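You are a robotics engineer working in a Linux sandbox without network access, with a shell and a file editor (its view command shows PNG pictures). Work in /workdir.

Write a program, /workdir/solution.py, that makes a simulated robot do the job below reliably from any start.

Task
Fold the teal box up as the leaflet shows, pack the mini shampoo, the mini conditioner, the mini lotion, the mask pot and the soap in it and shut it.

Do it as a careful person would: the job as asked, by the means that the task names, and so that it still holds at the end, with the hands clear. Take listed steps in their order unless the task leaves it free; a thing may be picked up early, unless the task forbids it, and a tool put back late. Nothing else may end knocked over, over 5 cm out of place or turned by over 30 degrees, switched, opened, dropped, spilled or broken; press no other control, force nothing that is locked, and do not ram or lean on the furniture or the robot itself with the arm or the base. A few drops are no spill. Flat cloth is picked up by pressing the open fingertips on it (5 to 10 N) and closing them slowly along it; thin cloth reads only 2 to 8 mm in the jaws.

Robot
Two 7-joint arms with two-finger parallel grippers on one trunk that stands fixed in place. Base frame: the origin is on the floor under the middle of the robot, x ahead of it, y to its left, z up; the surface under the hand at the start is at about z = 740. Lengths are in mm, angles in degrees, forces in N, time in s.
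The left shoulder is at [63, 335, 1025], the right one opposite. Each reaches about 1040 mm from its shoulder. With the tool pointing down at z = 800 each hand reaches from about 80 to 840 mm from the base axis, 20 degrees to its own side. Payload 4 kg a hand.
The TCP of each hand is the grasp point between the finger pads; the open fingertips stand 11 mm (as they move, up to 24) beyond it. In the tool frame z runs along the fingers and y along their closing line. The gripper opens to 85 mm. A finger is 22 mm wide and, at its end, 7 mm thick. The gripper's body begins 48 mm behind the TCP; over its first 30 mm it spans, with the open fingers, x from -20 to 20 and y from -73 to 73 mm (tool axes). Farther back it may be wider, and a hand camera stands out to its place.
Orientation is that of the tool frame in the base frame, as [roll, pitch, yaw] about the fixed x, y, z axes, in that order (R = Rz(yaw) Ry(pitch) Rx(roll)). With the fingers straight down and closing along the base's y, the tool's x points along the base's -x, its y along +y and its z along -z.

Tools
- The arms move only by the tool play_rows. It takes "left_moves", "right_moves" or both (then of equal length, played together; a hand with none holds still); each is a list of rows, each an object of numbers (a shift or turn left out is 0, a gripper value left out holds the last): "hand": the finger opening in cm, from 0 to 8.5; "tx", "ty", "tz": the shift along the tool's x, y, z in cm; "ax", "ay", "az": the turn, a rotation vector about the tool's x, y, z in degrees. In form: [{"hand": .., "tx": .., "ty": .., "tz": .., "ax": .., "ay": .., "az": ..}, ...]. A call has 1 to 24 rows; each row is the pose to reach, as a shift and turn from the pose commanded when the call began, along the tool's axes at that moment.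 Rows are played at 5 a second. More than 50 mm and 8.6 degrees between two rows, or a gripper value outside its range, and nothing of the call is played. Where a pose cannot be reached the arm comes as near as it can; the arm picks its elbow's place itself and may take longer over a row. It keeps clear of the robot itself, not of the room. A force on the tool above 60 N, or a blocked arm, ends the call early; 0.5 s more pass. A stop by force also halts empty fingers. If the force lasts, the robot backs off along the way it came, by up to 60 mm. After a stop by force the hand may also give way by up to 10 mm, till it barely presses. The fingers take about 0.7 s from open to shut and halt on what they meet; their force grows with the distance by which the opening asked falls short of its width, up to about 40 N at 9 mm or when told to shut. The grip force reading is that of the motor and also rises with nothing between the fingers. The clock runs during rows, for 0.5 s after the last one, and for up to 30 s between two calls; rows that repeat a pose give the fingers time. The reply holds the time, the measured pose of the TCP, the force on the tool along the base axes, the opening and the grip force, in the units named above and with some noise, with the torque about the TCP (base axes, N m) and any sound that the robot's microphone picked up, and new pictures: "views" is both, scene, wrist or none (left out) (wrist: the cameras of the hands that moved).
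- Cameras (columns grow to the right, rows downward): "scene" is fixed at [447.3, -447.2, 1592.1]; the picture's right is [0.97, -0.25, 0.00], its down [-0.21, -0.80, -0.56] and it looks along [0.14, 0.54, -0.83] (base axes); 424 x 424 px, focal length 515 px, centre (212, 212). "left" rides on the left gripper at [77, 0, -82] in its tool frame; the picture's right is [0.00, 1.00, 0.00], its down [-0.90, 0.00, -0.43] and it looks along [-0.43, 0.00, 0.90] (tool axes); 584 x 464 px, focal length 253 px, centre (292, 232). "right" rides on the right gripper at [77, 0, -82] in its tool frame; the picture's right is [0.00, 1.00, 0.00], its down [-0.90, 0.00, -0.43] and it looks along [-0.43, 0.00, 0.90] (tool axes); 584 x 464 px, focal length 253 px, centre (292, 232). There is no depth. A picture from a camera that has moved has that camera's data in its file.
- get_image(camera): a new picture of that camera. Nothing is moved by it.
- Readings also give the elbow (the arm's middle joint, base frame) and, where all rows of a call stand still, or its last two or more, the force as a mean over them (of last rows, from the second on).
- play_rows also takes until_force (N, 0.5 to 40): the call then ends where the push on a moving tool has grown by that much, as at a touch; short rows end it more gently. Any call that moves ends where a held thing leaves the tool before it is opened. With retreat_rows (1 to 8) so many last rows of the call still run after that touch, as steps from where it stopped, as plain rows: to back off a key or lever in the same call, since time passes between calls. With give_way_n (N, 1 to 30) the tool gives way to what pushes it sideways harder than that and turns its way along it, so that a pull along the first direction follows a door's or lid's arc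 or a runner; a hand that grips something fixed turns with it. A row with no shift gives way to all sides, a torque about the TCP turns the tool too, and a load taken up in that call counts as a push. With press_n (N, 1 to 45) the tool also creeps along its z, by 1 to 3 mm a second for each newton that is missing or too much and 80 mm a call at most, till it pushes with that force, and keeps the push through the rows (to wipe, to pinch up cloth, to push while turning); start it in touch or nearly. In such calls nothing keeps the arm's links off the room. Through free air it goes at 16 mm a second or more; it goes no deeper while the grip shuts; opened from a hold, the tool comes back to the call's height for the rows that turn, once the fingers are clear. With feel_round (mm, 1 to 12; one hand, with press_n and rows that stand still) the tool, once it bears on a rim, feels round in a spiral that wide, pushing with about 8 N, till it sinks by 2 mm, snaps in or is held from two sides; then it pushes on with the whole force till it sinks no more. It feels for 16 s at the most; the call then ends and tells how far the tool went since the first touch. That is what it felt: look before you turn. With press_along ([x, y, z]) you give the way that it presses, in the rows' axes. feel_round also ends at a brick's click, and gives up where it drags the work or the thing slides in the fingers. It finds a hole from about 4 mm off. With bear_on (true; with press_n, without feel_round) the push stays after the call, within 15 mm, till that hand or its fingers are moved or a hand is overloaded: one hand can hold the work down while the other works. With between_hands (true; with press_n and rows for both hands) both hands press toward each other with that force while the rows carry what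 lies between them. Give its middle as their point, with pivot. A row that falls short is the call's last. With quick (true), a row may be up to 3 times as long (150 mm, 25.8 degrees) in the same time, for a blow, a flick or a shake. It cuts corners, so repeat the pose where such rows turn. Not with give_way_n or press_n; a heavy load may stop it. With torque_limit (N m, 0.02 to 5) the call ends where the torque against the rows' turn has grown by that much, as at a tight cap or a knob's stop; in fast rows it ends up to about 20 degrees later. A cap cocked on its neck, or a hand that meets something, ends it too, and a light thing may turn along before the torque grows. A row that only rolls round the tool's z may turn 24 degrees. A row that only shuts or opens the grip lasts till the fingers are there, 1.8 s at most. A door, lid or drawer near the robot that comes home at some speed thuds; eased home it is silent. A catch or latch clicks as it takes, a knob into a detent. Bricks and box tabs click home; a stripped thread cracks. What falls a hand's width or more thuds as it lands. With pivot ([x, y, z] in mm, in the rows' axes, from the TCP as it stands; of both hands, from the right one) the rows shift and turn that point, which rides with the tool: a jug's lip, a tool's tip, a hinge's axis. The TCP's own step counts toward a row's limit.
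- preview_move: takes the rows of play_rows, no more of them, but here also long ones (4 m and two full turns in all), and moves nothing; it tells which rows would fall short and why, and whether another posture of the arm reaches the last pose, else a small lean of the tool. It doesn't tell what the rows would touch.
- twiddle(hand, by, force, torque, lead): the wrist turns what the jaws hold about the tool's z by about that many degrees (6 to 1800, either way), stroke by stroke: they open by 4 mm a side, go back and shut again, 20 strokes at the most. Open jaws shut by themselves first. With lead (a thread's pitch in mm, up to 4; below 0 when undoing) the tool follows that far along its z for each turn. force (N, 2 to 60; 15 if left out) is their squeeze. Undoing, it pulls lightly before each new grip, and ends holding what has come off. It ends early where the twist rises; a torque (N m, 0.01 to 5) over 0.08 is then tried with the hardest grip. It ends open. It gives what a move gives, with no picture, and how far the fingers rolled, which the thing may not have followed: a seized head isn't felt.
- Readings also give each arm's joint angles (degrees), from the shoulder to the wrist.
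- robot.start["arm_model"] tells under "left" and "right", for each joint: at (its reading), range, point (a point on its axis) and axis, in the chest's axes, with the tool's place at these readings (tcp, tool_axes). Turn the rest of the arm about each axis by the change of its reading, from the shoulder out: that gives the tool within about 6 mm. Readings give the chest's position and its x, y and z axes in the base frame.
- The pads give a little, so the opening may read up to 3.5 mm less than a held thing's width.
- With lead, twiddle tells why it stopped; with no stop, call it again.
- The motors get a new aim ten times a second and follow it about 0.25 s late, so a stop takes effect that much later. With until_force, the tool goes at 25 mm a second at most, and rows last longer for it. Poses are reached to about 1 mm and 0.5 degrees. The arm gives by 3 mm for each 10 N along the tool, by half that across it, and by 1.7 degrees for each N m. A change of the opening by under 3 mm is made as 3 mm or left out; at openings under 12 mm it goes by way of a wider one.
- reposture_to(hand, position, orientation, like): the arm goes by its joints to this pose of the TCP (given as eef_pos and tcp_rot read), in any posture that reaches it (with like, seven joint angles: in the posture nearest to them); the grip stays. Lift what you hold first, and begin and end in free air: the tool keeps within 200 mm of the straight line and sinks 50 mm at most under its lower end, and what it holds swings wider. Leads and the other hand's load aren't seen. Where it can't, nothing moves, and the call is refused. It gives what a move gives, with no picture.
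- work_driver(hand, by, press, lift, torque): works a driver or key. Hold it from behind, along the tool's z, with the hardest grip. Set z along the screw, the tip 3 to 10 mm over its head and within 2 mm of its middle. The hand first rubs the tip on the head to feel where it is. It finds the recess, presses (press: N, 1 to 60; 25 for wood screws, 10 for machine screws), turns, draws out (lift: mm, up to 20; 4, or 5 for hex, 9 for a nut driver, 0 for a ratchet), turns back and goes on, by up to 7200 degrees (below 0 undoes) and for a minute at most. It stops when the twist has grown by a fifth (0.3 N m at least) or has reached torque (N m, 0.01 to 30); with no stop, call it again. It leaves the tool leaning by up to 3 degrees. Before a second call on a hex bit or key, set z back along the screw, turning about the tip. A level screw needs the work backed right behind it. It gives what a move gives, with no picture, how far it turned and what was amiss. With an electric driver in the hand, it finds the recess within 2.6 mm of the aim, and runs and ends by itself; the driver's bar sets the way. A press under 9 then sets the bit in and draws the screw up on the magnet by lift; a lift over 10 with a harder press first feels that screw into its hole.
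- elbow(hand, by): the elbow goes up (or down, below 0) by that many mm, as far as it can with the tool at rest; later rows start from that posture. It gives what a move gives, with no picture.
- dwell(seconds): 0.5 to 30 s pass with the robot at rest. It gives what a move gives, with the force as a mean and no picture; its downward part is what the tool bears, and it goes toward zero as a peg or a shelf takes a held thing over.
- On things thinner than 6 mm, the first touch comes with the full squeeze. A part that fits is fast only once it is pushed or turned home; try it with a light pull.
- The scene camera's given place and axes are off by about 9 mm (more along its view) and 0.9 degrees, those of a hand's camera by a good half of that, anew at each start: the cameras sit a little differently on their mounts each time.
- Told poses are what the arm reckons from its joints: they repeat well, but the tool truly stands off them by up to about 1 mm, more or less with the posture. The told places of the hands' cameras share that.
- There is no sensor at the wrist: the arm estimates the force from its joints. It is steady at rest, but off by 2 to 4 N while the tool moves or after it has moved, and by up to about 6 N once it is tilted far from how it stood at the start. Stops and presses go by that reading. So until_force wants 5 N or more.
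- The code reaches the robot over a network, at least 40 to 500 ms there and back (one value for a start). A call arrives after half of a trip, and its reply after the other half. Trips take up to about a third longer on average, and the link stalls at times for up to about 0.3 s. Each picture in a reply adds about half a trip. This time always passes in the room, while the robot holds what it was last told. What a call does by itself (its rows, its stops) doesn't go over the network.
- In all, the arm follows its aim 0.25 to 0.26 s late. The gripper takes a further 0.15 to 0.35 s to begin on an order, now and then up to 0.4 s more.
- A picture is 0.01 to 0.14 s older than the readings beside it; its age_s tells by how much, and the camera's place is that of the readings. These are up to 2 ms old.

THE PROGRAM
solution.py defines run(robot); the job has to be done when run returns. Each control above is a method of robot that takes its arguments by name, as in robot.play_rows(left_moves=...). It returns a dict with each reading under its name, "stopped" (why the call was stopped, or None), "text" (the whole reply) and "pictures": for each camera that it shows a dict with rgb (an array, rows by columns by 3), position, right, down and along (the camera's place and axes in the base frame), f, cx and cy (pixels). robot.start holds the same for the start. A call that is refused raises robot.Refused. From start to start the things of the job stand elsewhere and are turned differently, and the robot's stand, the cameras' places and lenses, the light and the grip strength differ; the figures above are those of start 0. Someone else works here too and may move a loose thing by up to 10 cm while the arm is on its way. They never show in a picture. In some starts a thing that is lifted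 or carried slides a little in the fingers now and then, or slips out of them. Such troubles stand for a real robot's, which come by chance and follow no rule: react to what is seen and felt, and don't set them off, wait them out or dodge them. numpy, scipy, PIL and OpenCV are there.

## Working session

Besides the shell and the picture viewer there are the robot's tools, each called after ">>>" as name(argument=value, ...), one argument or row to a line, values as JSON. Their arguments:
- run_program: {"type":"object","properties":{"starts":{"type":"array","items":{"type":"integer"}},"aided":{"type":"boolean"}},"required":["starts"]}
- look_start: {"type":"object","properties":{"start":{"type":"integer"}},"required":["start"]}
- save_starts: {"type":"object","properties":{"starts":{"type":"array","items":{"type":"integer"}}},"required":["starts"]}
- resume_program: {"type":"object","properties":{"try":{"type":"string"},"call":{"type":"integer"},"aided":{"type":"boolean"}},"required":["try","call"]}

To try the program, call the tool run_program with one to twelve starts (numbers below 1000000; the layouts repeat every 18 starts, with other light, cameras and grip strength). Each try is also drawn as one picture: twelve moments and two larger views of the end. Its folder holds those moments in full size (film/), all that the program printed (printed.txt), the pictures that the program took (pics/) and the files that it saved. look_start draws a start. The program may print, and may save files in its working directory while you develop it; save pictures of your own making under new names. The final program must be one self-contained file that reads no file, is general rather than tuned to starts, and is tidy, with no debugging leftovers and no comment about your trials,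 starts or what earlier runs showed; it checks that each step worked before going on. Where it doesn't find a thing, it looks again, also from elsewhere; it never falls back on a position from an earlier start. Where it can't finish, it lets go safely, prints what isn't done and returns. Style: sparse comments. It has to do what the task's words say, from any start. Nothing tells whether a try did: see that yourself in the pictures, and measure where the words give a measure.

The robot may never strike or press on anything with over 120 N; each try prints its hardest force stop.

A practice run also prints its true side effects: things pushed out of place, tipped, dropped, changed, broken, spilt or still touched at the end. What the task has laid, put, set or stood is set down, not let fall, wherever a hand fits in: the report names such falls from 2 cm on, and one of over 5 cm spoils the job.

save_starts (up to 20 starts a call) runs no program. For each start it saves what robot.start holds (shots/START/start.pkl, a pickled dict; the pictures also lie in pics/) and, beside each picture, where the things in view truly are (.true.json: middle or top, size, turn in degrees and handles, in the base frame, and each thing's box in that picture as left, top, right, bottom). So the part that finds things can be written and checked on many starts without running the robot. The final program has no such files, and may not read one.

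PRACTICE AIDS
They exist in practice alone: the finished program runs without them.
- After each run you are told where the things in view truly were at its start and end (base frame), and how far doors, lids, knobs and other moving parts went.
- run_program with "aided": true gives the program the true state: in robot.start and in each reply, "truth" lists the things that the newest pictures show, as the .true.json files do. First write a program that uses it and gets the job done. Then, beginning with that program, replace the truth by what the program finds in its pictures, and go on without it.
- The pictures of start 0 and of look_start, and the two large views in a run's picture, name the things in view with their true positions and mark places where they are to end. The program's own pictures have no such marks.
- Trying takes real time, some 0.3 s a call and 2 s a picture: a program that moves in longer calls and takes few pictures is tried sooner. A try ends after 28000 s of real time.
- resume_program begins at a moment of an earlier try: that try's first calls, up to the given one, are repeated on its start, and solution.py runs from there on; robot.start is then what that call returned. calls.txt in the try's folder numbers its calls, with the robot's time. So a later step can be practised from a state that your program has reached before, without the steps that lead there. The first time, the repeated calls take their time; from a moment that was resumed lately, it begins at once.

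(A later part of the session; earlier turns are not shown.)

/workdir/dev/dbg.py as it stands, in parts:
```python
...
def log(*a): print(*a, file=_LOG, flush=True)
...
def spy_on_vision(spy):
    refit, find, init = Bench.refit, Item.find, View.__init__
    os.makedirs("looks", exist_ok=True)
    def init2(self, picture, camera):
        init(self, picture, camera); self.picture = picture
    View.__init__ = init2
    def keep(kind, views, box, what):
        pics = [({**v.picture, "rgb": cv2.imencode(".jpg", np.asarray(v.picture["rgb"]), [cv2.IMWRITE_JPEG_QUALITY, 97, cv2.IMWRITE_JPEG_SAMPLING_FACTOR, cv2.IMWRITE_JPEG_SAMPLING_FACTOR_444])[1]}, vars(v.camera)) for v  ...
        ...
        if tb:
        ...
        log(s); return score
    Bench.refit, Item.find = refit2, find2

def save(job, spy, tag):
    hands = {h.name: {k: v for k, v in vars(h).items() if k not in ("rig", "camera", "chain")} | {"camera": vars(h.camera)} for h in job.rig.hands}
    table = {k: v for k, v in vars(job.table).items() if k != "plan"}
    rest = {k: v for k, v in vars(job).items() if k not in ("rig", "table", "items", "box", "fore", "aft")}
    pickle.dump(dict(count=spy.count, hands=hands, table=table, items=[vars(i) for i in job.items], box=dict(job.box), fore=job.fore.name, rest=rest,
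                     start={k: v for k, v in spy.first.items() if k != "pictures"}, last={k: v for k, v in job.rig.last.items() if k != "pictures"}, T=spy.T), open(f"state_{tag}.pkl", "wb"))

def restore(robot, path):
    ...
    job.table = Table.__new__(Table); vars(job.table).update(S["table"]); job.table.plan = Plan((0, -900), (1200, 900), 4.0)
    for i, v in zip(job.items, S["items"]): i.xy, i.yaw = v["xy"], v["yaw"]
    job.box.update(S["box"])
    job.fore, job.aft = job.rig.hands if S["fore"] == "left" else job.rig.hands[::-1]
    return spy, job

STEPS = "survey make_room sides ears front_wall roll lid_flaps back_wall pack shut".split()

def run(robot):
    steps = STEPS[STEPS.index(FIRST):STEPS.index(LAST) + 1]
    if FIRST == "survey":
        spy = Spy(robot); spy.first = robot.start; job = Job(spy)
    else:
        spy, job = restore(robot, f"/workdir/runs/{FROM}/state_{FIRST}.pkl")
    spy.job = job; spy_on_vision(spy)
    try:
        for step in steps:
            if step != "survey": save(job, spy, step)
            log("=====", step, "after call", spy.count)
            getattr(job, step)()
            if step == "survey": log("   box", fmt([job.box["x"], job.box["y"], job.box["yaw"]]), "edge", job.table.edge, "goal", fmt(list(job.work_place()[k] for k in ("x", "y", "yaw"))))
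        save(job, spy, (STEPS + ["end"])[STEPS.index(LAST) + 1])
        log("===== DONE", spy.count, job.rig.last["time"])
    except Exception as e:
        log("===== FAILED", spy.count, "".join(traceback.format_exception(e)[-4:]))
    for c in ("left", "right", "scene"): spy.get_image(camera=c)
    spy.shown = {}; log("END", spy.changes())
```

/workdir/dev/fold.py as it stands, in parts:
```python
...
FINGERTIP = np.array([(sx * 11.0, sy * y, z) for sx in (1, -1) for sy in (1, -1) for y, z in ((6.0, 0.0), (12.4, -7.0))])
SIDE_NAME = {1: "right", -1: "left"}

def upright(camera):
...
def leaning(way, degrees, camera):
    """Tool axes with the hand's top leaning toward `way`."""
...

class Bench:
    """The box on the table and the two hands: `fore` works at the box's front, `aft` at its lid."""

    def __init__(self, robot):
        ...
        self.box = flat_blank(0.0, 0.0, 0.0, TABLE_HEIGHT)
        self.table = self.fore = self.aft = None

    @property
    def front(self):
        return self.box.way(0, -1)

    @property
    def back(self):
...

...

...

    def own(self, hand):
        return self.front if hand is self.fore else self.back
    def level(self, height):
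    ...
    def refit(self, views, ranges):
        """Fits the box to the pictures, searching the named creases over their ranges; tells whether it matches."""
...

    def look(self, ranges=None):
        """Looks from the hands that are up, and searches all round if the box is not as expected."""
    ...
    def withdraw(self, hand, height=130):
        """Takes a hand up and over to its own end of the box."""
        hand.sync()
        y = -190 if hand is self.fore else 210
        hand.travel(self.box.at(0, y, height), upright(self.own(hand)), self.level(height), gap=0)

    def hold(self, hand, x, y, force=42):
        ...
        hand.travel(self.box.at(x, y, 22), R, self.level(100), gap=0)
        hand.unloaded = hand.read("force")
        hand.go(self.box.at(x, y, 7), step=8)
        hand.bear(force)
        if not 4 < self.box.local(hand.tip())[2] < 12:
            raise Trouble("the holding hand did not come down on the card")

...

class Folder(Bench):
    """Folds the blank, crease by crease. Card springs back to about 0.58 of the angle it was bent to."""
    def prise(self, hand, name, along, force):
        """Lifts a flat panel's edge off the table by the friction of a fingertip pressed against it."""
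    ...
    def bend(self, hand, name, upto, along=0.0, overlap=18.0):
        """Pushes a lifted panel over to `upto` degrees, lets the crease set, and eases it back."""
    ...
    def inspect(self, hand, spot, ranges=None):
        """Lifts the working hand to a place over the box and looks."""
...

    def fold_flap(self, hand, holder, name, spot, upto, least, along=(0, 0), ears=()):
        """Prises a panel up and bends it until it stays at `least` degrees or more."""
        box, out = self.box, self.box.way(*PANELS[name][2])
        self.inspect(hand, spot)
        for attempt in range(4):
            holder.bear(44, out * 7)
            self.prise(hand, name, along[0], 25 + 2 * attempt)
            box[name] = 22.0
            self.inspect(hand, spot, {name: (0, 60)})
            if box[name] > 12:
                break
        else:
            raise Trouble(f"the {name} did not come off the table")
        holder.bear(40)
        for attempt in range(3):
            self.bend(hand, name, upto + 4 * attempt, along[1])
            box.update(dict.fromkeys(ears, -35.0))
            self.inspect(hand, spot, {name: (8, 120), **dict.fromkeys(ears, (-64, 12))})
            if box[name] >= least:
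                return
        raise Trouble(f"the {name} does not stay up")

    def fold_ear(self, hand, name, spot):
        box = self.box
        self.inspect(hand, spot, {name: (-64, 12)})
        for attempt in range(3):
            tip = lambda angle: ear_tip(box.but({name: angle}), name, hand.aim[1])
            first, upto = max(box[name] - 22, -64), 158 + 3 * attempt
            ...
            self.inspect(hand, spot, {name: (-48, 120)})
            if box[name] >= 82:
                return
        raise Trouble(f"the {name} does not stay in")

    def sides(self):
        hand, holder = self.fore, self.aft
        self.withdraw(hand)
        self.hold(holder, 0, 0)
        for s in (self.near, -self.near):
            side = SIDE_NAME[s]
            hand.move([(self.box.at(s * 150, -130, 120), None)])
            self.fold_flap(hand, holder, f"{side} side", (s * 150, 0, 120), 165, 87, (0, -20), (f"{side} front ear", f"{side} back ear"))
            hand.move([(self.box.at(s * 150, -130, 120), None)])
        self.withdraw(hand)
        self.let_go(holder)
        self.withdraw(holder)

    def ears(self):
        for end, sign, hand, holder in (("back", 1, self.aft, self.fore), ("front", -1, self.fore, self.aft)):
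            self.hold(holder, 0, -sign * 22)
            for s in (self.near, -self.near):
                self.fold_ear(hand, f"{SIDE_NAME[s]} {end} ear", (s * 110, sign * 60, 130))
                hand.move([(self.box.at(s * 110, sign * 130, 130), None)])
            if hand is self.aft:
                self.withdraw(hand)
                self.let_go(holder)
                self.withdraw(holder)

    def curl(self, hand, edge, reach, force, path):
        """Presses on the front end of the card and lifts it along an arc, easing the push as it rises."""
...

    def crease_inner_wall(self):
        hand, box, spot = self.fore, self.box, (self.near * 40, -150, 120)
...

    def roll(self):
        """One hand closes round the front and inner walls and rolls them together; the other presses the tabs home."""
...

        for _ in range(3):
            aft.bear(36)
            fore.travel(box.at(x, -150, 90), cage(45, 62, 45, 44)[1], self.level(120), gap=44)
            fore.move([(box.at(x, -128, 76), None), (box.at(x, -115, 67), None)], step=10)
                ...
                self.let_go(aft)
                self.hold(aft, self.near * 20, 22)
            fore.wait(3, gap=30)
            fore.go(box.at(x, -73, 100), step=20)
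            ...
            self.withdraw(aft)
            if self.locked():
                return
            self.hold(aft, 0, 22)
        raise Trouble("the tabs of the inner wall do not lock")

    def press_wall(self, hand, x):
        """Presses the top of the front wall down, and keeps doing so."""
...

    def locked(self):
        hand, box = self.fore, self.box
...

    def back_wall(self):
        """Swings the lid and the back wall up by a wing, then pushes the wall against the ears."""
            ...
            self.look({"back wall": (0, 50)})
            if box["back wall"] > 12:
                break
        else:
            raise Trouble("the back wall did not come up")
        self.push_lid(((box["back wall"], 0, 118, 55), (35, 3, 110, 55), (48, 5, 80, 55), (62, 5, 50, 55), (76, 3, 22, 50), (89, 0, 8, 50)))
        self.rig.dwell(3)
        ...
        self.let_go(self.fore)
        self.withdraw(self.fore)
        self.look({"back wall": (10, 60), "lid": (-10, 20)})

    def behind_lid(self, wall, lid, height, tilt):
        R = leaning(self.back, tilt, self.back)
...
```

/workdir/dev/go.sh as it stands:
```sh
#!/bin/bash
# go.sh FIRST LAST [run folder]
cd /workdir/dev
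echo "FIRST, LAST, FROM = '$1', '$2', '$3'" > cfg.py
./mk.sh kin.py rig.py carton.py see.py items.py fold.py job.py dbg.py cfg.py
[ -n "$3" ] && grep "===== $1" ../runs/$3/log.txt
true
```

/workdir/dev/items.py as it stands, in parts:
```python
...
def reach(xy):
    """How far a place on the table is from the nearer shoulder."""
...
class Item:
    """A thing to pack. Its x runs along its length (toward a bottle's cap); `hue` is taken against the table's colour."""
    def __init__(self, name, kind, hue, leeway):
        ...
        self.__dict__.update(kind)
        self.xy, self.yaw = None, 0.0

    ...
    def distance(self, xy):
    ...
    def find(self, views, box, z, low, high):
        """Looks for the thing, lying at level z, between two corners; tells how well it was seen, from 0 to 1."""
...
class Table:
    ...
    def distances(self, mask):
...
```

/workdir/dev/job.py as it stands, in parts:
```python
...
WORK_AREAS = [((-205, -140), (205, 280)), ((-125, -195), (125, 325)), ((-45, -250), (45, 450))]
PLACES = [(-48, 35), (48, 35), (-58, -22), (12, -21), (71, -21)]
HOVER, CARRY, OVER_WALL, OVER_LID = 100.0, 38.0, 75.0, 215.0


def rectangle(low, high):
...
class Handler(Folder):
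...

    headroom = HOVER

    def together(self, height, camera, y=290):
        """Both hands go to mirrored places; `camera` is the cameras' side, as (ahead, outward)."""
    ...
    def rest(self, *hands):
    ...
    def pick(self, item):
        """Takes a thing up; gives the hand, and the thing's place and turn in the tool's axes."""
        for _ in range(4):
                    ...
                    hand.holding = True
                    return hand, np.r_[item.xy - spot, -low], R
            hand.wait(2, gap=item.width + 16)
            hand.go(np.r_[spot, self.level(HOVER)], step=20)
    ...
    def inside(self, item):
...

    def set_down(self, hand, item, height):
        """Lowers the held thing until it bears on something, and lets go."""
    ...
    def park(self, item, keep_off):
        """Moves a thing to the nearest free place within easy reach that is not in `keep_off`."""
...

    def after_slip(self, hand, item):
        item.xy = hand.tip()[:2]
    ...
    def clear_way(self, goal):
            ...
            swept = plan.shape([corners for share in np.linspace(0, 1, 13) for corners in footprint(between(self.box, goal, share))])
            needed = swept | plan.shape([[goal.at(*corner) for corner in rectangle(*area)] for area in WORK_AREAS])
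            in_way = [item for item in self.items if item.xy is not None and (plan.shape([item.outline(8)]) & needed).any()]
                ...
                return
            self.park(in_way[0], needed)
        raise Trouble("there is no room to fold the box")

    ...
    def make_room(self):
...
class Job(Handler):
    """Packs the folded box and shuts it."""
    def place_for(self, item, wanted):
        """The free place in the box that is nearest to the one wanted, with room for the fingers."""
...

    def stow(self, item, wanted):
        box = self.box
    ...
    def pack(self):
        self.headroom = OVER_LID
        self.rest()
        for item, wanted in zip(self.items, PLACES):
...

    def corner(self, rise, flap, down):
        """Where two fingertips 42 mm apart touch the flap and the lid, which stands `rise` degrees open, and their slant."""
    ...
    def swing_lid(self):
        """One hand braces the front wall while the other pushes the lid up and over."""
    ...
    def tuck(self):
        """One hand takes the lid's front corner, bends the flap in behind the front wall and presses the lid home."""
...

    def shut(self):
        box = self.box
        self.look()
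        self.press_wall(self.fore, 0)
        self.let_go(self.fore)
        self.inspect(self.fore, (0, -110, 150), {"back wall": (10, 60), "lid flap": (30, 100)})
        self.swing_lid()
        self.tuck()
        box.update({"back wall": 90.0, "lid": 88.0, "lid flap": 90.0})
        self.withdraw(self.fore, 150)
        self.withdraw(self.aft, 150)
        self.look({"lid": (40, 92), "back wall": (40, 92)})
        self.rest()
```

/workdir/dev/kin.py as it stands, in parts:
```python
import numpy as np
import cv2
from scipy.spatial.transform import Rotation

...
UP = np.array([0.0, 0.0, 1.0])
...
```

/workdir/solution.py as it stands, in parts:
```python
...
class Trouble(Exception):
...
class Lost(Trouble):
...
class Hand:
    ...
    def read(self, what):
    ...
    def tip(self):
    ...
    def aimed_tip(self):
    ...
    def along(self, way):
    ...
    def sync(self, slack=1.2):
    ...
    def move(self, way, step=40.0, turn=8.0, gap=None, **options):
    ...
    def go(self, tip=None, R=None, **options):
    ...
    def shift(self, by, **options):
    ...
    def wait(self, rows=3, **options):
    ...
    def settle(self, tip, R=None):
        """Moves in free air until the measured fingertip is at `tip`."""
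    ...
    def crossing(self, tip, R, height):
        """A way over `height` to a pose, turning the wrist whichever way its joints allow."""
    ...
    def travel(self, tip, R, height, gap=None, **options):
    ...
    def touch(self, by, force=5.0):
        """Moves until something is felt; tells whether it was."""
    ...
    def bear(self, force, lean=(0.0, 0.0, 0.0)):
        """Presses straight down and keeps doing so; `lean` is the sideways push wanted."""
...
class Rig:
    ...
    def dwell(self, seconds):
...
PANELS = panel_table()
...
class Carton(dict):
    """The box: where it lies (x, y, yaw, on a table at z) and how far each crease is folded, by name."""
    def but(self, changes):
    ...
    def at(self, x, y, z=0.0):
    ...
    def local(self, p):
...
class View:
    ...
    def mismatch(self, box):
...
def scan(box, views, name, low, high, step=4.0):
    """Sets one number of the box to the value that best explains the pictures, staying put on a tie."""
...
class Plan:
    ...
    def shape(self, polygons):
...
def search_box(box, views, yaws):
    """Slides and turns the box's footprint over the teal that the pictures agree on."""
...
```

View /workdir/runs/054_start8/film.png

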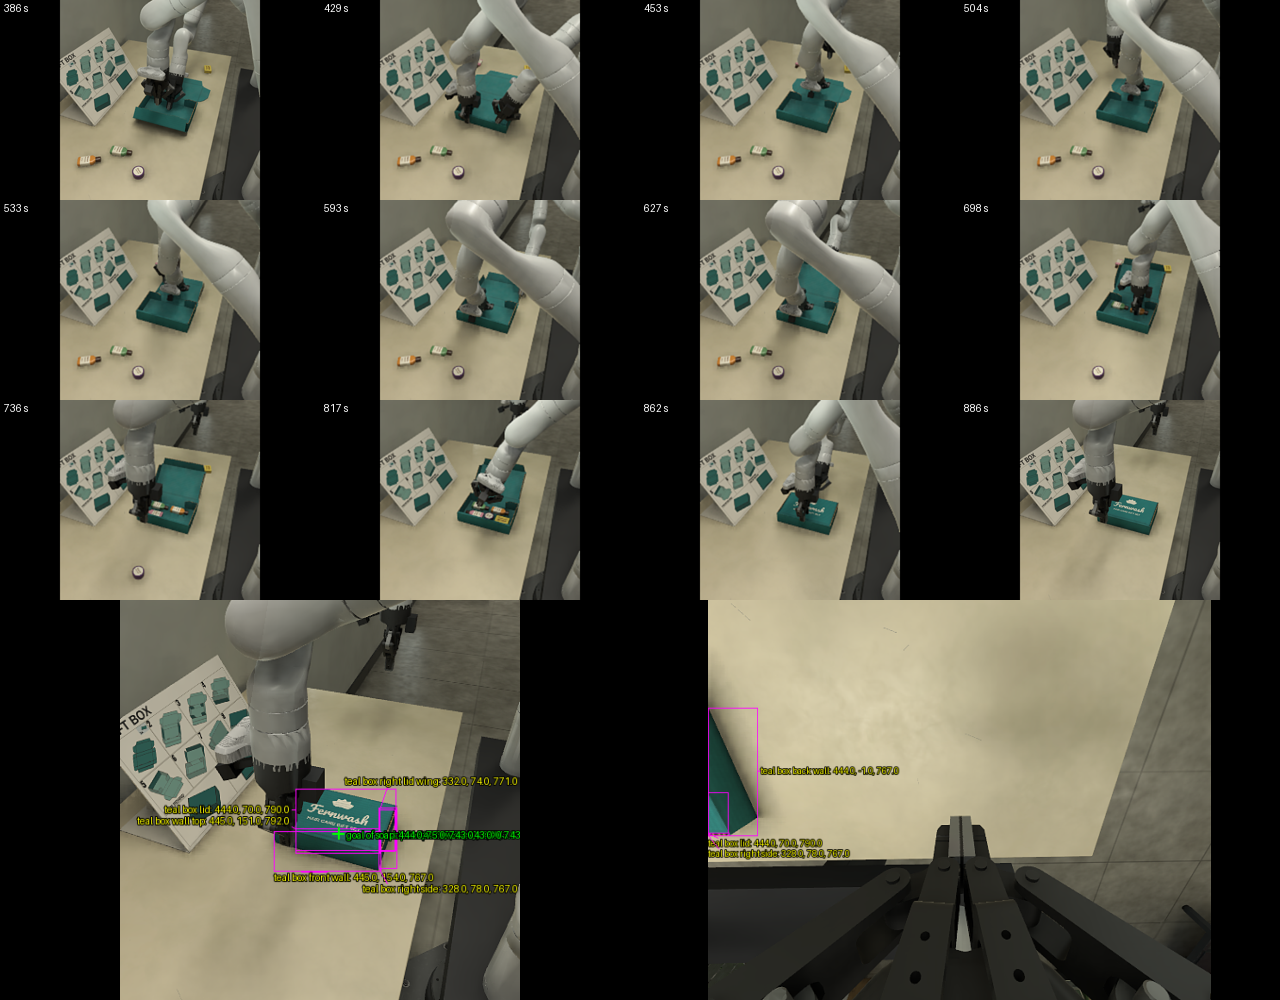

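```bash
cd /workdir/dev; cp fold.py old/fold_v1.py; cp job.py old/job_v1.py; python3 - <<'EOF'
s=open('fold.py').read()
def rep(a,b,n=1):
    global s
    assert s.count(a)>=1,a
    s=s.replace(a,b)
rep('self.table = self.fore = self.aft = None','self.table = self.fore = self.aft = self.holder = None')
a=s.index('    def look(self, ranges=None):'); b=s.index('class Folder(Bench):')
s=s[:a]+'''    def search(self, views, ranges):
        """Finds the box wherever it is now."""
        box, before = self.box, Carton(self.box)
        search_box(box, views, before["yaw"] + np.arange(-45, 46, 3))
        for name, span, step in (("x", 24, 4), ("y", 24, 4), ("yaw", 8, 2)) * 2:
            scan(box, views, name, box[name] - span, box[name] + span, step)
        if not self.refit(views, ranges):
            box.update(before)
            raise Lost("the box is not to be seen")

    def look(self, ranges=None):
        """Looks at the box from the hands that are up."""
        box, before = self.box, Carton(self.box)
        if not self.refit(self.rig.views(*(hand for hand in self.rig.hands if hand.tip()[2] > self.level(65))), ranges or {}):
            box.update(before)
            raise Lost("the box does not look as expected")
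        if self.holder and np.linalg.norm(box.at(0, 0) - before.at(0, 0)) > 15:
            raise Lost("the box has moved")

    def withdraw(self, hand, height=130, y=None):
        """Takes a hand up and over to its own end of the box."""
        hand.sync()
        y = y or (-190 if hand is self.fore else 210)
        hand.travel(self.box.at(0, y, height), upright(self.own(hand)), self.level(height), gap=0)

    def hold(self, hand, x, y):
        """Presses the box down with one hand, which leans away to leave room for the other."""
        if self.holder is hand:
            return
        self.withdraw(self.aft, y=max(210, y + 155)) if hand is self.fore else self.withdraw(self.fore)
        R = leaning(self.own(hand), 32, self.own(hand))
        hand.travel(self.box.at(x, y, 75), R, self.level(100), gap=0)
        self.look()
        hand.settle(self.box.at(x, y, 22))
        self.press(hand, x, y, 7, (42,))
        if not 4 < self.box.local(hand.tip())[2] < 12:
            raise Lost("the holding hand did not come down on the card")

    def press(self, hand, x, y, height, forces, lean=(0, 0, 0)):
        hand.unloaded = hand.read("force")
        hand.go(self.box.at(x, y, height), step=8)
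        self.holder = hand
        for force in forces:
            hand.bear(force, lean)

    def let_go(self):
        hand, self.holder = self.holder, None
        if hand:
            hand.shift(35 * UP, step=12)
            hand.sync()


'''+s[b:]
rep('''        self.inspect(hand, spot)
        for attempt in range(4):
            holder.bear(44, out * 7)
            self.prise(hand, name, along[0], 25 + 2 * attempt)
            box[name] = 22.0
            self.inspect(hand, spot, {name: (0, 60)})
            if box[name] > 12:
                break
        else:
            raise Trouble(f"the {name} did not come off the table")
        holder.bear(40)
        for attempt in range(3):
''','''        self.inspect(hand, spot, {name: (0, 120)} if box[name] else {})
        for attempt in tries(4, lambda: box[name] > 12, f"the {name} does not come off the table"):
            self.holder.bear(44, out * 7)
            self.prise(hand, name, along[0], 25 + 2 * attempt)
            box[name] = 22.0
            self.inspect(hand, spot, {name: (0, 60)})
        self.holder.bear(40)
        for attempt in tries(3, lambda: box[name] >= least, f"the {name} does not stay up"):
''')
rep('''            if box[name] >= least:
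                return
        raise Trouble(f"the {name} does not stay up")
''','')
rep('def fold_flap(self, hand, holder, name','def fold_flap(self, hand, name')
rep('''        self.inspect(hand, spot, {name: (-64, 12)})
        for attempt in range(3):
''','''        self.inspect(hand, spot, {name: (-64, 12 if box[name] < 12 else 120)})
        for attempt in tries(3, lambda: box[name] >= 82, f"the {name} does not stay in"):
''')
rep('''            if box[name] >= 82:
                return
        raise Trouble(f"the {name} does not stay in")
''','')
a=s.index('    def sides(self):'); b=s.index('    def curl(')
s=s[:a]+'''    def sides(self):
        hand = self.fore
        self.hold(self.aft, 0, 0)
        for s in (self.near, -self.near):
            side = SIDE_NAME[s]
            hand.go(self.box.at(s * 150, -130, 120))
            self.fold_flap(hand, f"{side} side", (s * 150, 0, 120), 165, 87, (0, -20), (f"{side} front ear", f"{side} back ear"))
            hand.go(self.box.at(s * 150, -130, 120))
        self.let_go()

    def ears(self, end, sign, hand, holder):
        self.hold(holder, 0, -sign * 22)
        for s in (self.near, -self.near):
            self.fold_ear(hand, f"{SIDE_NAME[s]} {end} ear", (s * 110, sign * 60, 130))
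            hand.go(self.box.at(s * 110, sign * 130, 130))

    def back_ears(self):
        self.ears("back", 1, self.aft, self.fore)
        self.let_go()

    def front_ears(self):
        self.ears("front", -1, self.fore, self.aft)

'''+s[b:]
a=s.index('    def crease_inner_wall(self):'); b=s.index('    def roll(self):')
s=s[:a]+'''    def inner_wall(self):
        hand, box, spot = self.fore, self.box, (self.near * 40, -150, 120)
        self.hold(self.aft, 0, 22)
        hand.travel(box.at(*spot), upright(self.far), self.level(120), gap=0)
        self.look({"inner wall": (0, 120)} if box["inner wall"] else {})
        self.aft.bear(44, self.front * 7)
        path = ((8, 28, 2), (16, 28, 3), (24, 28, 2), (32, 26, 0), (40, 22, -4), (50, 18, -6), (60, 14, -7), (70, 11, -8), (80, 8, -8), (90, 6, -8))
        for _ in tries(4, lambda: box["inner wall"] > 12, "the inner wall does not come off the table"):
            self.curl(hand, box.at(0, -182.5), 48.2, 28, path)
            box["inner wall"] = 45.0
            self.inspect(hand, spot, {"inner wall": (0, 90)})
        for attempt in tries(3, lambda: box["inner wall"] > 66, "the inner wall does not stay bent"):
            self.bend(hand, "inner wall", 144 + 5 * attempt, overlap=16)
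            self.inspect(hand, spot, {"inner wall": (8, 120)})

    def front_wall(self):
        hand, box, spot = self.fore, self.box, (0, -110, 150)
        self.hold(self.aft, 0, 22)
        self.aft.bear(44, self.front * 7)
        hand.travel(box.at(*spot), upright(self.front), self.level(150))
        path = ((8, 24, 2), (16, 24, 2), (24, 22, 2), (32, 18, 1), (40, 15, -3), (50, 12, -7), (60, 10, -12), (70, 9, -16))
        for _ in tries(4, lambda: box["front wall"] > 22, "the front wall does not come off the table"):
            self.curl(hand, box.at(0, -137 - 24 * max(np.cos(np.radians(box["inner wall"])), 0)), 58, 24, path)
            box["front wall"] = 35.0
            self.inspect(hand, spot, {"front wall": (0, 70), "inner wall": (40, 110)})
        hand.move([(box.at(0, -155, 120), None), (box.at(0, -155, 32), None)], step=35)
        hand.go(box.at(0, -90, 32), step=8)
        self.rig.dwell(3)
        hand.go(box.at(0, -150, 32), step=12)
        box["front wall"] = 48.0
        self.inspect(hand, spot, {"front wall": (20, 70), "inner wall": (40, 110)})

'''+s[b:]
rep('''        for _ in range(3):
            aft.bear(36)
''','''        for _ in tries(3, lambda: box["front wall"] > 80, "the tabs of the inner wall do not lock"):
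            self.hold(aft, 0, 22)
            aft.bear(36)
''')
rep('''                self.hold(aft, self.near * 20, 22)
''','''                aft.travel(box.at(self.near * 20, 22, 22), leaning(self.back, 32, self.back), self.level(100))
                self.press(aft, self.near * 20, 22, 7, (42,))
''')
rep('''            if self.locked():
                return
            self.hold(aft, 0, 22)
        raise Trouble("the tabs of the inner wall do not lock")
''','''            self.check_lock()
''')
rep('''        hand.unloaded = hand.read("force")
        hand.go(box.at(x, -71, 61), step=10)
        for force in (18, 32, 45):
            hand.bear(force, self.back * 3)
''','''        self.press(hand, x, -71, 61, (18, 32, 45), self.back * 3)
''')
a=s.index('    def locked(self):'); b=s.index('    def back_wall(self):')
s=s[:a]+'''    def check_lock(self):
        box = self.box
        self.fore.travel(box.at(0, -70, 150), upright(self.front), self.level(130), gap=0)
        views = self.rig.views()
        sprung = box.but({"front wall": 51.0, "wall top": 29.0, "inner wall": 78.0})
        if sum(view.mismatch(sprung) - view.mismatch(box) for view in views) < 0:
            box.update(sprung)
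        if not self.refit(views, {} if box["front wall"] > 80 else {"front wall": (30, 76), "inner wall": (40, 110)}):
            raise Lost("the box does not look as expected")

    def lid_flaps(self):
        hand = self.aft
        self.hold(self.fore, 0, 175)
        for s in (self.near, -self.near):
            hand.go(self.box.at(s * 140, 320, 120))
            self.fold_flap(hand, f"{SIDE_NAME[s]} lid wing", (s * 140, 205, 120), 160, 87, (0, 15))
            hand.go(self.box.at(s * 140, 320, 120))
        spot = (self.near * 40, 300, 120)
        hand.travel(self.box.at(*spot), upright(self.far), self.level(120))
        self.fold_flap(hand, "lid flap", spot, 112, 54)
        hand.go(self.box.at(0, 330, 130))
        self.let_go()

'''+s[b:]
rep('''        for _ in range(3):
            self.inspect(hand, (self.near * 90, 220, 150))
''','''        for _ in tries(3, lambda: box["back wall"] > 12, "the back wall does not come up"):
            self.inspect(hand, (self.near * 90, 220, 150))
''')
rep('''            if box["back wall"] > 12:
                break
        else:
            raise Trouble("the back wall did not come up")
''','')
import re
s=re.sub(r'self\.let_go\((self\.)?(aft|fore|holder)\)','self.let_go()',s)
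rep('''class Bench:''','''def tries(count, done, complaint):
    """Counts attempts until `done` holds."""
    for attempt in range(count):
        if done():
            return
        yield attempt
    if not done():
        raise Trouble(complaint)


class Bench:''')
rep('''        hand.sync()
        y = y or (-190 if hand is self.fore else 210)
        hand.travel(self.box.at(0, y, height), upright(self.own(hand)), self.level(height), gap=0)
''','''        y = y or (-190 if hand is self.fore else 210)
        height = max(height, self.headroom * (hand is self.aft))
        hand.travel(self.box.at(0, y, height), upright(self.own(hand)), self.level(height), gap=0)
''')
rep('''    def own(self, hand):''','''    @property
    def headroom(self):
        return OVER_LID if self.box["back wall"] > 10 else HOVER

    def own(self, hand):''')
rep('''SIDE_NAME =''','''HOVER, CARRY, OVER_WALL, OVER_LID = 100.0, 38.0, 75.0, 215.0
SIDE_NAME =''')
rep('''        self.withdraw(self.aft, y=max(210, y + 155)) if hand is self.fore else self.withdraw(self.fore)
''','''        if hand is self.fore:
            self.withdraw(self.aft, y=max(210, y + 155))
        else:
            self.withdraw(self.fore)
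''')
open('fold.py','w').write(s)

s=open('job.py').read()
rep('HOVER, CARRY, OVER_WALL, OVER_LID = 100.0, 38.0, 75.0, 215.0\n','')
rep('''    headroom = HOVER

''','')
rep('''        self.headroom = OVER_LID
''','')
rep('''                    return hand, np.r_[item.xy - spot, -low], R
''','''                    return hand, np.r_[item.xy, self.level(3 * inside)] - hand.aimed_tip()
''')
rep('''gives the hand, and the thing's place and turn in the tool's axes."""''','''gives the hand, and the way from its fingertips to the middle of the thing's foot."""''')
a=s.index('    def set_down('); b=s.index('    def after_slip(')
s=s[:a]+'''    def set_down(self, hand, height):
        """Lowers the held thing until it bears on something, and lets go."""
        hand.touch(UP * (self.level(height - 3) - hand.aimed_tip()[2]), 5)
        hand.holding = False
        hand.wait(3, gap=float(hand.read("finger_gap")) + 9)
        hand.go(np.r_[hand.aimed_tip()[:2], self.level(HOVER)], step=15)

    def put_aside(self, hand, item, offset, keep_off):
        """Takes the held thing to the nearest free place within easy reach that is not in `keep_off`."""
        table, xy = self.table, self.table.plan.xy
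        free = (table.distances(~table.bare) > 70) & (table.distances(keep_off) > 55) & (reach(xy) < 640) & (reach(xy) > 250)
        free &= (xy[..., 1] - self.box["y"]) * hand.side > 0
        for other in self.items:
            if other is not item and other.xy is not None:
                free &= other.distance(xy) > 75
        goal = xy[free][np.linalg.norm(xy[free] - item.xy, axis=1).argmin()] if free.any() else item.xy
        hand.shift(UP * (CARRY - 7), step=12)
        hand.move([(np.r_[goal - offset[:2], hand.aimed_tip()[2]], None), (np.r_[goal, self.level(12)] - offset, None)], step=25)
        self.set_down(hand, -offset[2])
        item.xy = goal

    def work_area(self, box):
        return self.table.plan.shape([[box.at(*corner) for corner in rectangle(*area)] for area in WORK_AREAS])

'''+s[b:]
rep('''swept | plan.shape([[goal.at(*corner) for corner in rectangle(*area)] for area in WORK_AREAS])''','swept | self.work_area(goal)')
rep('''            self.park(in_way[0], needed)
''','''            hand, offset = self.pick(in_way[0])
            try:
                self.put_aside(hand, in_way[0], offset, needed)
            except Slipped:
                self.after_slip(hand, in_way[0])
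''')
rep('''        self.withdraw(self.fore)
        self.withdraw(self.aft)

''','''
    def find_box(self):
        """Lifts both hands clear and looks for the box from several sides."""
        self.retire()
        views = []
        for camera in ((1, 0), (0.3, 1), (1, 0), (0.3, -1)):
            self.together(325, camera)
            views += self.rig.views()
        self.rest()
        self.search(views[2:], {name: (self.box[name] - 40, self.box[name] + 40) for name in list(PANELS)[1:] if abs(self.box[name]) > 8})

    def retire(self):
        """Sets down what is held, lets go, and takes both hands clear."""
        self.let_go()
        for hand in self.rig.hands:
            hand.sync()
            if hand.holding:
                self.set_down(hand, 5)
            elif hand.opening == 0 and hand.read("finger_gap") > 2:
                hand.wait(3, gap=30)
        self.rest()

''')
a=s.index('    def stow('); b=s.index('    def corner(')
s=s[:a]+'''    def way_in(self, hand, wanted):
        """Stops on the way to the box: low over the table, round the raised lid, then over a wall."""
        x, y, _ = self.box.local(hand.aimed_tip())
        far = -self.near
        if y > 110:
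            corner = [(far * 178, 330, CARRY)] * int(x * far < 178 and y > 250)
            return [(x, y, CARRY)] + corner + [(far * 178, 190, CARRY), (far * 178, 110, OVER_WALL), (far * 140, 55, OVER_WALL)]
        if y < -190:
            return [(x, y, CARRY), (x * 0.5, -190, CARRY), (wanted[0], -135, OVER_WALL)]
        return [(x, y, OVER_WALL)] * 2

    def stow(self, hand, item, offset, wanted):
        box, goal = self.box, upright(self.far)
        spin = goal @ hand.aim[1].T
        offset = spin @ offset
        first, second, *others = [box.at(*stop) for stop in self.way_in(hand, wanted)]
        hand.go(first, step=12)
        hand.move(hand.crossing(second, goal, 0) + [(stop, None) for stop in others], step=25)
        hand.go(box.at(*wanted, OVER_WALL - 5) - offset, step=25)
        item.xy, item.yaw = hand.tip()[:2] + offset[:2], item.yaw + np.degrees(np.arctan2(spin[1, 0], spin[0, 0]))
        self.look()
        spot = box.at(*self.place_for(item, wanted), OVER_WALL - 5)
        hand.settle(spot - offset, upright(self.far))
        self.set_down(hand, 3 - offset[2])
        item.xy = spot[:2]
        hand.go(box.at(0, -5, 135), gap=70)
        item.packed = item.find(self.rig.views(hand), box, box["z"] + 3, item.xy - 60, item.xy + 60) > 0.4 and self.inside(item)

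    def pack(self):
        for item, wanted in zip(self.items, PLACES):
            for _ in tries(7, lambda: item.packed, f"the {item.name} does not get into the box"):
                hand, offset = self.pick(item)
                try:
                    if hand.aim[1][2, 2] > -0.999:
                        self.put_aside(hand, item, offset, self.work_area(self.box))
                    else:
                        self.stow(hand, item, offset, wanted)
                except Slipped:
                    self.after_slip(hand, item)

'''+s[b:]
a=s.index('    def shut(self):')
s=s[:a]+'''    def shut(self):
        box = self.box
        self.rest()
        self.look()
        for _ in tries(3, lambda: box["back wall"] + box["lid"] > 170, "the lid does not stay shut"):
            self.press_wall(self.fore, 0)
            self.let_go()
            self.inspect(self.fore, (0, -110, 150))
            self.swing_lid()
            self.tuck()
            box.update({"back wall": 88.0, "lid": 92.0})
            self.withdraw(self.fore, 200)
            self.rest(self.aft)
            self.look({"lid": (30, 94), "back wall": (34, 90)})
        self.rest()
'''
open('job.py','w').write(s)

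s=open('items.py').read()
rep('self.xy, self.yaw = None, 0.0','self.xy, self.yaw, self.packed = None, 0.0, False')
open('items.py','w').write(s)

open('main.py','w').write('''

def run(robot):
    job = Job(robot)
    steps = [(job.survey, "find the things"), (job.make_room, "make room"), (job.sides, "raise the sides"),
             (job.back_ears, "turn in the back ears"), (job.front_ears, "turn in the front ears"), (job.inner_wall, "crease the inner wall"),
             (job.front_wall, "raise the front wall"), (job.roll, "lock the front wall"), (job.lid_flaps, "fold the lid's flaps"),
             (job.back_wall, "raise the back wall"), (job.pack, "pack the things"), (job.shut, "shut the lid")]
    for index, (step, _) in enumerate(steps):
        try:
            job.attempt(step)
        except (Trouble, robot.Refused) as trouble:
            print(f"Stopped: {trouble}. Not done: {', '.join(what for _, what in steps[index:])}.")
            with suppress(Trouble, robot.Refused):
                job.retire()
            return
    print("The box is folded, packed and shut.")
''')
s=open('job.py').read()
s+='''
    def attempt(self, step):
        """Does a step; where the box is not as expected, finds it anew and starts the step again."""
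        for _ in range(3):
            try:
                return step()
            except Lost:
                if self.table is not None:
                    self.find_box()
                    if step != self.make_room and self.headroom == HOVER:
                        self.make_room()
        step()
'''
open('job.py','w').write(s)
s=open('kin.py').read()
s=s.replace('import numpy as np\nimport cv2\n','from contextlib import suppress\n\nimport cv2\nimport numpy as np\n')
open('kin.py','w').write(s)
s=open('dbg.py').read()
rep('sides ears front_wall','sides back_ears front_ears inner_wall front_wall')
rep('getattr(job, step)()','job.attempt(getattr(job, step))')
rep('''"fore", "aft")}''','''"fore", "aft", "holder")}''')
rep('fore=job.fore.name,','fore=job.fore.name, holder=job.holder and job.holder.name,')
rep('''    return spy, job''','''    job.holder = S.get("holder") and getattr(job.rig, S["holder"])
    return spy, job''')
rep('i.xy, i.yaw = v["xy"], v["yaw"]','i.xy, i.yaw, i.packed = v["xy"], v["yaw"], v.get("packed", False)')
rep('''    Bench.refit, Item.find = refit2, find2''','''    Bench.refit, Item.find = refit2, find2
    def made(self, *a): log("   !!", type(self).__name__, *a)
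    Trouble.__init__ = made''')
open('dbg.py','w').write(s)
EOF
cat > brief.sh <<'EOF'
#!/bin/bash
# brief.sh run-prefix : the notable lines of each log
cd /workdir/runs
for d in $1*; do echo "## $d"; grep -E "FAILED|DONE|!!|BAD|STOP|REFUSED|LIMIT|short|^END|goal|HEARD|Error" $d/log.txt | grep -v "STOP:.*the force on the tool chan" | cut -c1-${2:-170} | head -${3:-14}; done
EOF
chmod +x brief.sh; ./go.sh survey shut; python3 -m pyflakes ../solution.py 2>/dev/null | head
```

```text
(no output)
```

>>> run_program(
  starts=[11,14,10,5],
  aided=true,
)

```text
start 11: the program ran to its end; ended at 257 s after 174 calls; force stops 0; side effects: none; picture: runs/055_start11/film.png
truly, at the start (base frame, mm): teal box middle [548.0, 80.0, 741.0], turned 54.0 degrees; mini shampoo middle [696.0, 312.0, 750.0], turned -26.0 degrees; teal box inside top [547.0, 81.0, 743.0], turned 54.0 degrees; mini conditioner middle [757.0, 440.0, 750.0], turned -31.0 degrees; mini lotion middle [409.0, -190.0, 750.0], turned -81.0 degrees; mask pot middle [493.0, 453.0, 751.0], turned -177.0 degrees; soap middle [592.0, -184.0, 750.0], turned 112.0 degrees; teal box left front ear middle [546.0, -95.0, 741.0], turned to -0.0 degrees (shut 90.0, open 0.0); teal box left side middle [464.0, -34.0, 741.0], turned to 0.0 degrees (shut 90.0, open 0.0); teal box front wall middle [631.0, 19.0, 741.0], turned to -0.0 degrees (shut 90.0, open 0.0); teal box wall top middle [654.0, 2.0, 741.0], turned to -0.0 degrees (shut 90.0, open 0.0); teal box inner wall middle [677.0, -15.0, 741.0], turned to -0.0 degrees (shut 90.0, open 0.0); teal box left back ear middle [382.0, 26.0, 741.0], turned to 0.0 degrees (shut 90.0, open 0.0); teal box back wall middle [466.0, 141.0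, 741.0], turned to -0.0 degrees (shut 90.0, open 0.0); teal box right lid wing middle [463.0, 306.0, 741.0], turned to 0.0 degrees (shut 90.0, open 0.0); teal box right back ear middle [551.0, 255.0, 741.0], turned to 0.0 degrees (shut 90.0, open 0.0)
truly, at the end (base frame, mm): teal box middle [489.0, -81.0, 742.0], turned 9.0 degrees; mini shampoo middle [696.0, 312.0, 750.0], turned -26.0 degrees; teal box inside top [489.0, -79.0, 743.0], turned 9.0 degrees; mini conditioner middle [757.0, 440.0, 750.0], turned -31.0 degrees; mini lotion middle [412.0, -372.0, 750.0], turned -81.0 degrees; mask pot middle [493.0, 453.0, 751.0], turned -177.0 degrees; soap middle [656.0, -281.0, 750.0], turned 107.0 degrees; teal box lid middle [459.0, 116.0, 741.0], turned to 0.0 degrees (shut 90.0, open 0.0); teal box lid flap middle [444.0, 208.0, 742.0], turned to 0.2 degrees (shut 90.0, open 0.0); teal box front wall middle [505.0, -182.0, 742.0], turned to 0.0 degrees (shut 90.0, open 0.0); teal box wall top middle [509.0, -210.0, 742.0], turned to 0.0 degrees (shut 90.0, open 0.0); teal box left side middle [349.0, -102.0, 742.0], turned to 0.2 degrees (shut 90.0, open 0.0); teal box back wall middle [474.0, 21.0, 742.0], turned to -0.0 degrees (shut 90.0, open 0.0); teal box left front ear middle [365.0, -204.0, 742.0], turned to 0.0 degrees (shut 90.0, open 0.0); teal box right lid wing middle [588.0, 140.0, 742.0], turned to 0.2 degrees (shut 90.0, open 0.0); teal box inner wall middle [514.0, -238.0, 742.0], turned to 0.0 degrees (shut 90.0, open 0.0)
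truly, parts that move: teal box left front ear turns from 90 (shut) to 0 (open) degrees: -0 at the start, -0 to -0 on the way, 0 at the end; teal box left side turns from 90 (shut) to 0 (open) degrees: 0 at the start, 0 to 0.2 on the way, 0.2 at the end; teal box front wall turns from 90 (shut) to 0 (open) degrees: -0 at the start, -0 to -0 on the way, 0 at the end; teal box wall top turns from 90 (shut) to 0 (open) degrees: -0 at the start, -0 to -0 on the way, 0 at the end; teal box inner wall turns from 90 (shut) to 0 (open) degrees: -0 at the start, -0 to -0 on the way, 0 at the end; teal box left back ear turns from 90 (shut) to 0 (open) degrees: 0 at the start, 0 to 0.2 on the way, 0.2 at the end; teal box back wall turns from 90 (shut) to 0 (open) degrees: -0 at the start, -0 to -0 on the way, -0 at the end; teal box right lid wing turns from 90 (shut) to 0 (open) degrees: 0 at the start, 0 to 0.2 on the way, 0.2 at the end

start 14: the program ran to its end; ended at 253 s after 151 calls; force stops 0; side effects: none; picture: runs/055_start14/film.png
truly, at the start (base frame, mm): teal box middle [645.0, 68.0, 741.0], turned 167.0 degrees; mini shampoo middle [459.0, 281.0, 750.0], turned 106.0 degrees; teal box inside top [645.0, 67.0, 743.0], turned 167.0 degrees; mini conditioner middle [774.0, 294.0, 750.0], turned 74.0 degrees; mini lotion middle [695.0, -360.0, 750.0], turned 49.0 degrees; mask pot middle [620.0, 355.0, 751.0], turned 5.0 degrees; soap middle [540.0, -349.0, 750.0], turned 80.0 degrees; teal box lid flap middle [582.0, -217.0, 741.0], turned to 0.0 degrees (shut 90.0, open 0.0); teal box right lid wing middle [473.0, -101.0, 741.0], turned to 0.0 degrees (shut 90.0, open 0.0); teal box lid middle [602.0, -126.0, 741.0], turned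 to 0.0 degrees (shut 90.0, open 0.0); teal box right front ear middle [529.0, 199.0, 741.0], turned to -0.0 degrees (shut 90.0, open 0.0); teal box right back ear middle [484.0, 0.0, 741.0], turned to 0.0 degrees (shut 90.0, open 0.0); teal box back wall middle [623.0, -32.0, 741.0], turned to -0.0 degrees (shut 90.0, open 0.0); teal box right side middle [506.0, 99.0, 741.0], turned to 0.0 degrees (shut 90.0, open 0.0); teal box left lid wing middle [729.0, -158.0, 741.0], turned to 0.0 degrees (shut 90.0, open 0.0); teal box wall top middle [674.0, 196.0, 741.0], turned to -0.0 degrees (shut 90.0, open 0.0)
truly, at the end (base frame, mm): teal box middle [538.0, 63.0, 741.0], turned 173.0 degrees; mini shampoo middle [461.0, 372.0, 750.0], turned 104.0 degrees; teal box inside top [538.0, 61.0, 743.0], turned 173.0 degrees; mini conditioner middle [774.0, 294.0, 750.0], turned 74.0 degrees; mini lotion middle [695.0, -360.0, 750.0], turned 49.0 degrees; mask pot middle [620.0, 355.0, 751.0], turned 5.0 degrees; soap middle [604.0, -412.0, 750.0], turned 78.0 degrees; teal box lid middle [514.0, -135.0, 741.0], turned to 0.0 degrees (shut 90.0, open 0.0); teal box lid flap middle [502.0, -227.0, 742.0], turned to 0.1 degrees (shut 90.0, open 0.0); teal box front wall middle [551.0, 164.0, 742.0], turned to 0.0 degrees (shut 90.0, open 0.0); teal box wall top middle [555.0, 193.0, 742.0], turned to 0.0 degrees (shut 90.0, open 0.0); teal box right side middle [397.0, 81.0, 742.0], turned to 0.1 degrees (shut 90.0, open 0.0); teal box back wall middle [526.0, -39.0, 741.0], turned to -0.0 degrees (shut 90.0, open 0.0); teal box right lid wing middle [383.0, -122.0, 742.0], turned to 0.1 degrees (shut 90.0, open 0.0); teal box right front ear middle [410.0, 182.0, 742.0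], turned to 0.0 degrees (shut 90.0, open 0.0); teal box left lid wing middle [644.0, -154.0, 742.0], turned to 0.1 degrees (shut 90.0, open 0.0)
truly, parts that move: teal box lid flap turns from 90 (shut) to 0 (open) degrees: 0 at the start, 0 to 0.1 on the way, 0.1 at the end; teal box right lid wing turns from 90 (shut) to 0 (open) degrees: 0 at the start, 0 to 0.1 on the way, 0.1 at the end; teal box lid turns from 90 (shut) to 0 (open) degrees: 0 at the start, 0 to 0 on the way, 0 at the end; teal box right front ear turns from 90 (shut) to 0 (open) degrees: -0 at the start, -0 to -0 on the way, 0 at the end; teal box right back ear turns from 90 (shut) to 0 (open) degrees: 0 at the start, 0 to 0 on the way, 0 at the end; teal box back wall turns from 90 (shut) to 0 (open) degrees: -0 at the start, -0 to -0 on the way, -0 at the end; teal box right side turns from 90 (shut) to 0 (open) degrees: 0 at the start, 0 to 0.1 on the way, 0.1 at the end; teal box left lid wing turns from 90 (shut) to 0 (open) degrees: 0 at the start, 0 to 0.1 on the way, 0.1 at the end

start 10: the program ran to its end; ended at 292 s after 173 calls; force stops 0; side effects: none; picture: runs/055_start10/film.png
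truly, at the start (base frame, mm): teal box middle [371.0, 102.0, 741.0], turned 171.0 degrees; mini shampoo middle [636.0, 476.0, 750.0], turned -95.0 degrees; teal box inside top [371.0, 100.0, 743.0], turned 171.0 degrees; mini conditioner middle [581.0, 378.0, 750.0], turned 10.0 degrees; mini lotion middle [467.0, -278.0, 750.0], turned 34.0 degrees; mask pot middle [338.0, 432.0, 751.0], turned -65.0 degrees; soap middle [286.0, -272.0, 750.0], turned 126.0 degrees; teal box left back ear middle [494.0, -22.0, 741.0], turned to 0.0 degrees (shut 90.0, open 0.0); teal box left lid wing middle [467.0, -120.0, 741.0], turned to 0.0 degrees (shut 90.0, open 0.0); teal box back wall middle [354.0, 1.0, 741.0], turned to -0.0 degrees (shut 90.0, open 0.0); teal box left side middle [511.0, 78.0, 741.0], turned to 0.0 degrees (shut 90.0, open 0.0); teal box lid middle [338.0, -95.0, 741.0], turned to 0.0 degrees (shut 90.0, open 0.0); teal box inner wall middle [397.0, 259.0, 741.0], turned to -0.0 degrees (shut 90.0, open 0.0); teal box wall top middle [392.0, 231.0, 741.0], turned to -0.0 degrees (shut 90.0, open 0.0); teal box left front ear middle [528.0, 179.0, 741.0], turned to -0.0 degrees (shut 90.0, open 0.0); teal box lid flap middle [323.0, -186.0, 741.0], turned to 0.0 degrees (shut 90.0, open 0.0)
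truly, at the end (base frame, mm): teal box middle [371.0, 102.0, 741.0], turned 171.0 degrees; mini shampoo middle [636.0, 476.0, 750.0], turned -95.0 degrees; teal box inside top [371.0, 100.0, 743.0], turned 171.0 degrees; mini conditioner middle [581.0, 378.0, 750.0], turned 10.0 degrees; mini lotion middle [485.0, -318.0, 750.0], turned 36.0 degrees; mask pot middle [338.0, 432.0, 751.0], turned -65.0 degrees; soap middle [286.0, -272.0, 750.0], turned 126.0 degrees; teal box left lid wing middle [467.0, -120.0, 741.0], turned to 0.0 degrees (shut 90.0, open 0.0); teal box lid flap middle [323.0, -186.0, 741.0], turned to 0.0 degrees (shut 90.0, open 0.0); teal box inner wall middle [397.0, 259.0, 741.0], turned to -0.0 degrees (shut 90.0, open 0.0); teal box wall top middle [392.0, 231.0, 741.0], turned to -0.0 degrees (shut 90.0, open 0.0); teal box front wall middle [388.0, 202.0, 741.0], turned to -0.0 degrees (shut 90.0, open 0.0); teal box lid middle [338.0, -95.0, 741.0], turned to 0.0 degrees (shut 90.0, open 0.0); teal box left front ear middle [528.0, 179.0, 741.0], turned to -0.0 degrees (shut 90.0, open 0.0); teal box left back ear middle [494.0, -22.0, 741.0], turned to 0.0 degrees (shut 90.0, open 0.0); teal box right front ear middle [248.0, 226.0, 741.0], turned to -0.0 degrees (shut 90.0, open 0.0)
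truly, parts that move: teal box left back ear turns from 90 (shut) to 0 (open) degrees: 0 at the start, 0 to 0 on the way, 0 at the end; teal box left lid wing turns from 90 (shut) to 0 (open) degrees: 0 at the start, 0 to 0 on the way, 0 at the end; teal box back wall turns from 90 (shut) to 0 (open) degrees: -0 at the start, -0 to -0 on the way, -0 at the end; teal box left side turns from 90 (shut) to 0 (open) degrees: 0 at the start, 0 to 0 on the way, 0 at the end; teal box lid turns from 90 (shut) to 0 (open) degrees: 0 at the start, 0 to 0 on the way, 0 at the end; teal box inner wall turns from 90 (shut) to 0 (open) degrees: -0 at the start, -0 to -0 on the way, -0 at the end; teal box wall top turns from 90 (shut) to 0 (open) degrees: -0 at the start, -0 to -0 on the way, -0 at the end; teal box left front ear turns from 90 (shut) to 0 (open) degrees: -0 at the start, -0 to -0 on the way, -0 at the end

start 5: the program ran to its end; ended at 239 s after 181 calls; force stops 0; side effects: none; picture: runs/055_start5/film.png
truly, at the start (base frame, mm): teal box middle [477.0, -3.0, 741.0], turned -157.0 degrees; mini shampoo middle [318.0, 300.0, 750.0], turned 1.0 degrees; teal box inside top [478.0, -5.0, 743.0], turned -157.0 degrees; mini conditioner middle [411.0, 337.0, 750.0], turned 69.0 degrees; mini lotion middle [709.0, -354.0, 750.0], turned -16.0 degrees; mask pot middle [587.0, 371.0, 751.0], turned -88.0 degrees; soap middle [308.0, -194.0, 750.0], turned 171.0 degrees; teal box lid middle [555.0, -186.0, 741.0], turned to 0.0 degrees (shut 90.0, open 0.0); teal box back wall middle [517.0, -97.0, 741.0], turned to -0.0 degrees (shut 90.0, open 0.0); teal box right lid wing middle [435.0, -241.0, 741.0], turned to 0.0 degrees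 (shut 90.0, open 0.0); teal box lid flap middle [591.0, -272.0, 741.0], turned to 0.0 degrees (shut 90.0, open 0.0); teal box right back ear middle [386.0, -152.0, 741.0], turned to 0.0 degrees (shut 90.0, open 0.0); teal box left lid wing middle [677.0, -138.0, 741.0], turned to 0.0 degrees (shut 90.0, open 0.0); teal box left front ear middle [567.0, 147.0, 741.0], turned to -0.0 degrees (shut 90.0, open 0.0); teal box left back ear middle [647.0, -41.0, 741.0], turned to 0.0 degrees (shut 90.0, open 0.0); teal box inner wall middle [414.0, 144.0, 741.0], turned to -0.0 degrees (shut 90.0, open 0.0)
truly, at the end (base frame, mm): teal box middle [444.0, 64.0, 742.0], turned -178.0 degrees; mini shampoo middle [311.0, 406.0, 750.0], turned 2.0 degrees; teal box inside top [444.0, 62.0, 743.0], turned -178.0 degrees; mini conditioner middle [410.0, 372.0, 750.0], turned 69.0 degrees; mini lotion middle [709.0, -354.0, 750.0], turned -16.0 degrees; mask pot middle [587.0, 371.0, 751.0], turned -88.0 degrees; soap middle [314.0, -316.0, 750.0], turned 171.0 degrees; teal box lid middle [452.0, -135.0, 741.0], turned to 0.0 degrees (shut 90.0, open 0.0); teal box lid flap middle [456.0, -227.0, 742.0], turned to 0.1 degrees (shut 90.0, open 0.0); teal box front wall middle [440.0, 166.0, 742.0], turned to 0.0 degrees (shut 90.0, open 0.0); teal box wall top middle [439.0, 195.0, 742.0], turned to -0.0 degrees (shut 90.0, open 0.0); teal box back wall middle [448.0, -38.0, 742.0], turned to -0.0 degrees (shut 90.0, open 0.0); teal box right lid wing middle [321.0, -143.0, 742.0], turned to 0.2 degrees (shut 90.0, open 0.0); teal box inner wall middle [438.0, 223.0, 742.0], turned to -0.0 degrees (shut 90.0, open 0.0); teal box left lid wing middle [584.0, -133.0, 742.0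], turned to 0.4 degrees (shut 90.0, open 0.0); teal box left side middle [586.0, 70.0, 742.0], turned to 0.2 degrees (shut 90.0, open 0.0)
truly, parts that move: teal box lid turns from 90 (shut) to 0 (open) degrees: 0 at the start, 0 to 0 on the way, 0 at the end; teal box back wall turns from 90 (shut) to 0 (open) degrees: -0 at the start, -0 to -0 on the way, -0 at the end; teal box right lid wing turns from 90 (shut) to 0 (open) degrees: 0 at the start, 0 to 0.2 on the way, 0.2 at the end; teal box lid flap turns from 90 (shut) to 0 (open) degrees: 0 at the start, 0 to 0.1 on the way, 0.1 at the end; teal box right back ear turns from 90 (shut) to 0 (open) degrees: 0 at the start, 0 to 0.1 on the way, 0.1 at the end; teal box left lid wing turns from 90 (shut) to 0 (open) degrees: 0 at the start, 0 to 0.4 on the way, 0.4 at the end; teal box left front ear turns from 90 (shut) to 0 (open) degrees: -0 at the start, -0 to -0 on the way, 0 at the end; teal box left back ear turns from 90 (shut) to 0 (open) degrees: 0 at the start, 0 to 0 on the way, 0 at the end
```

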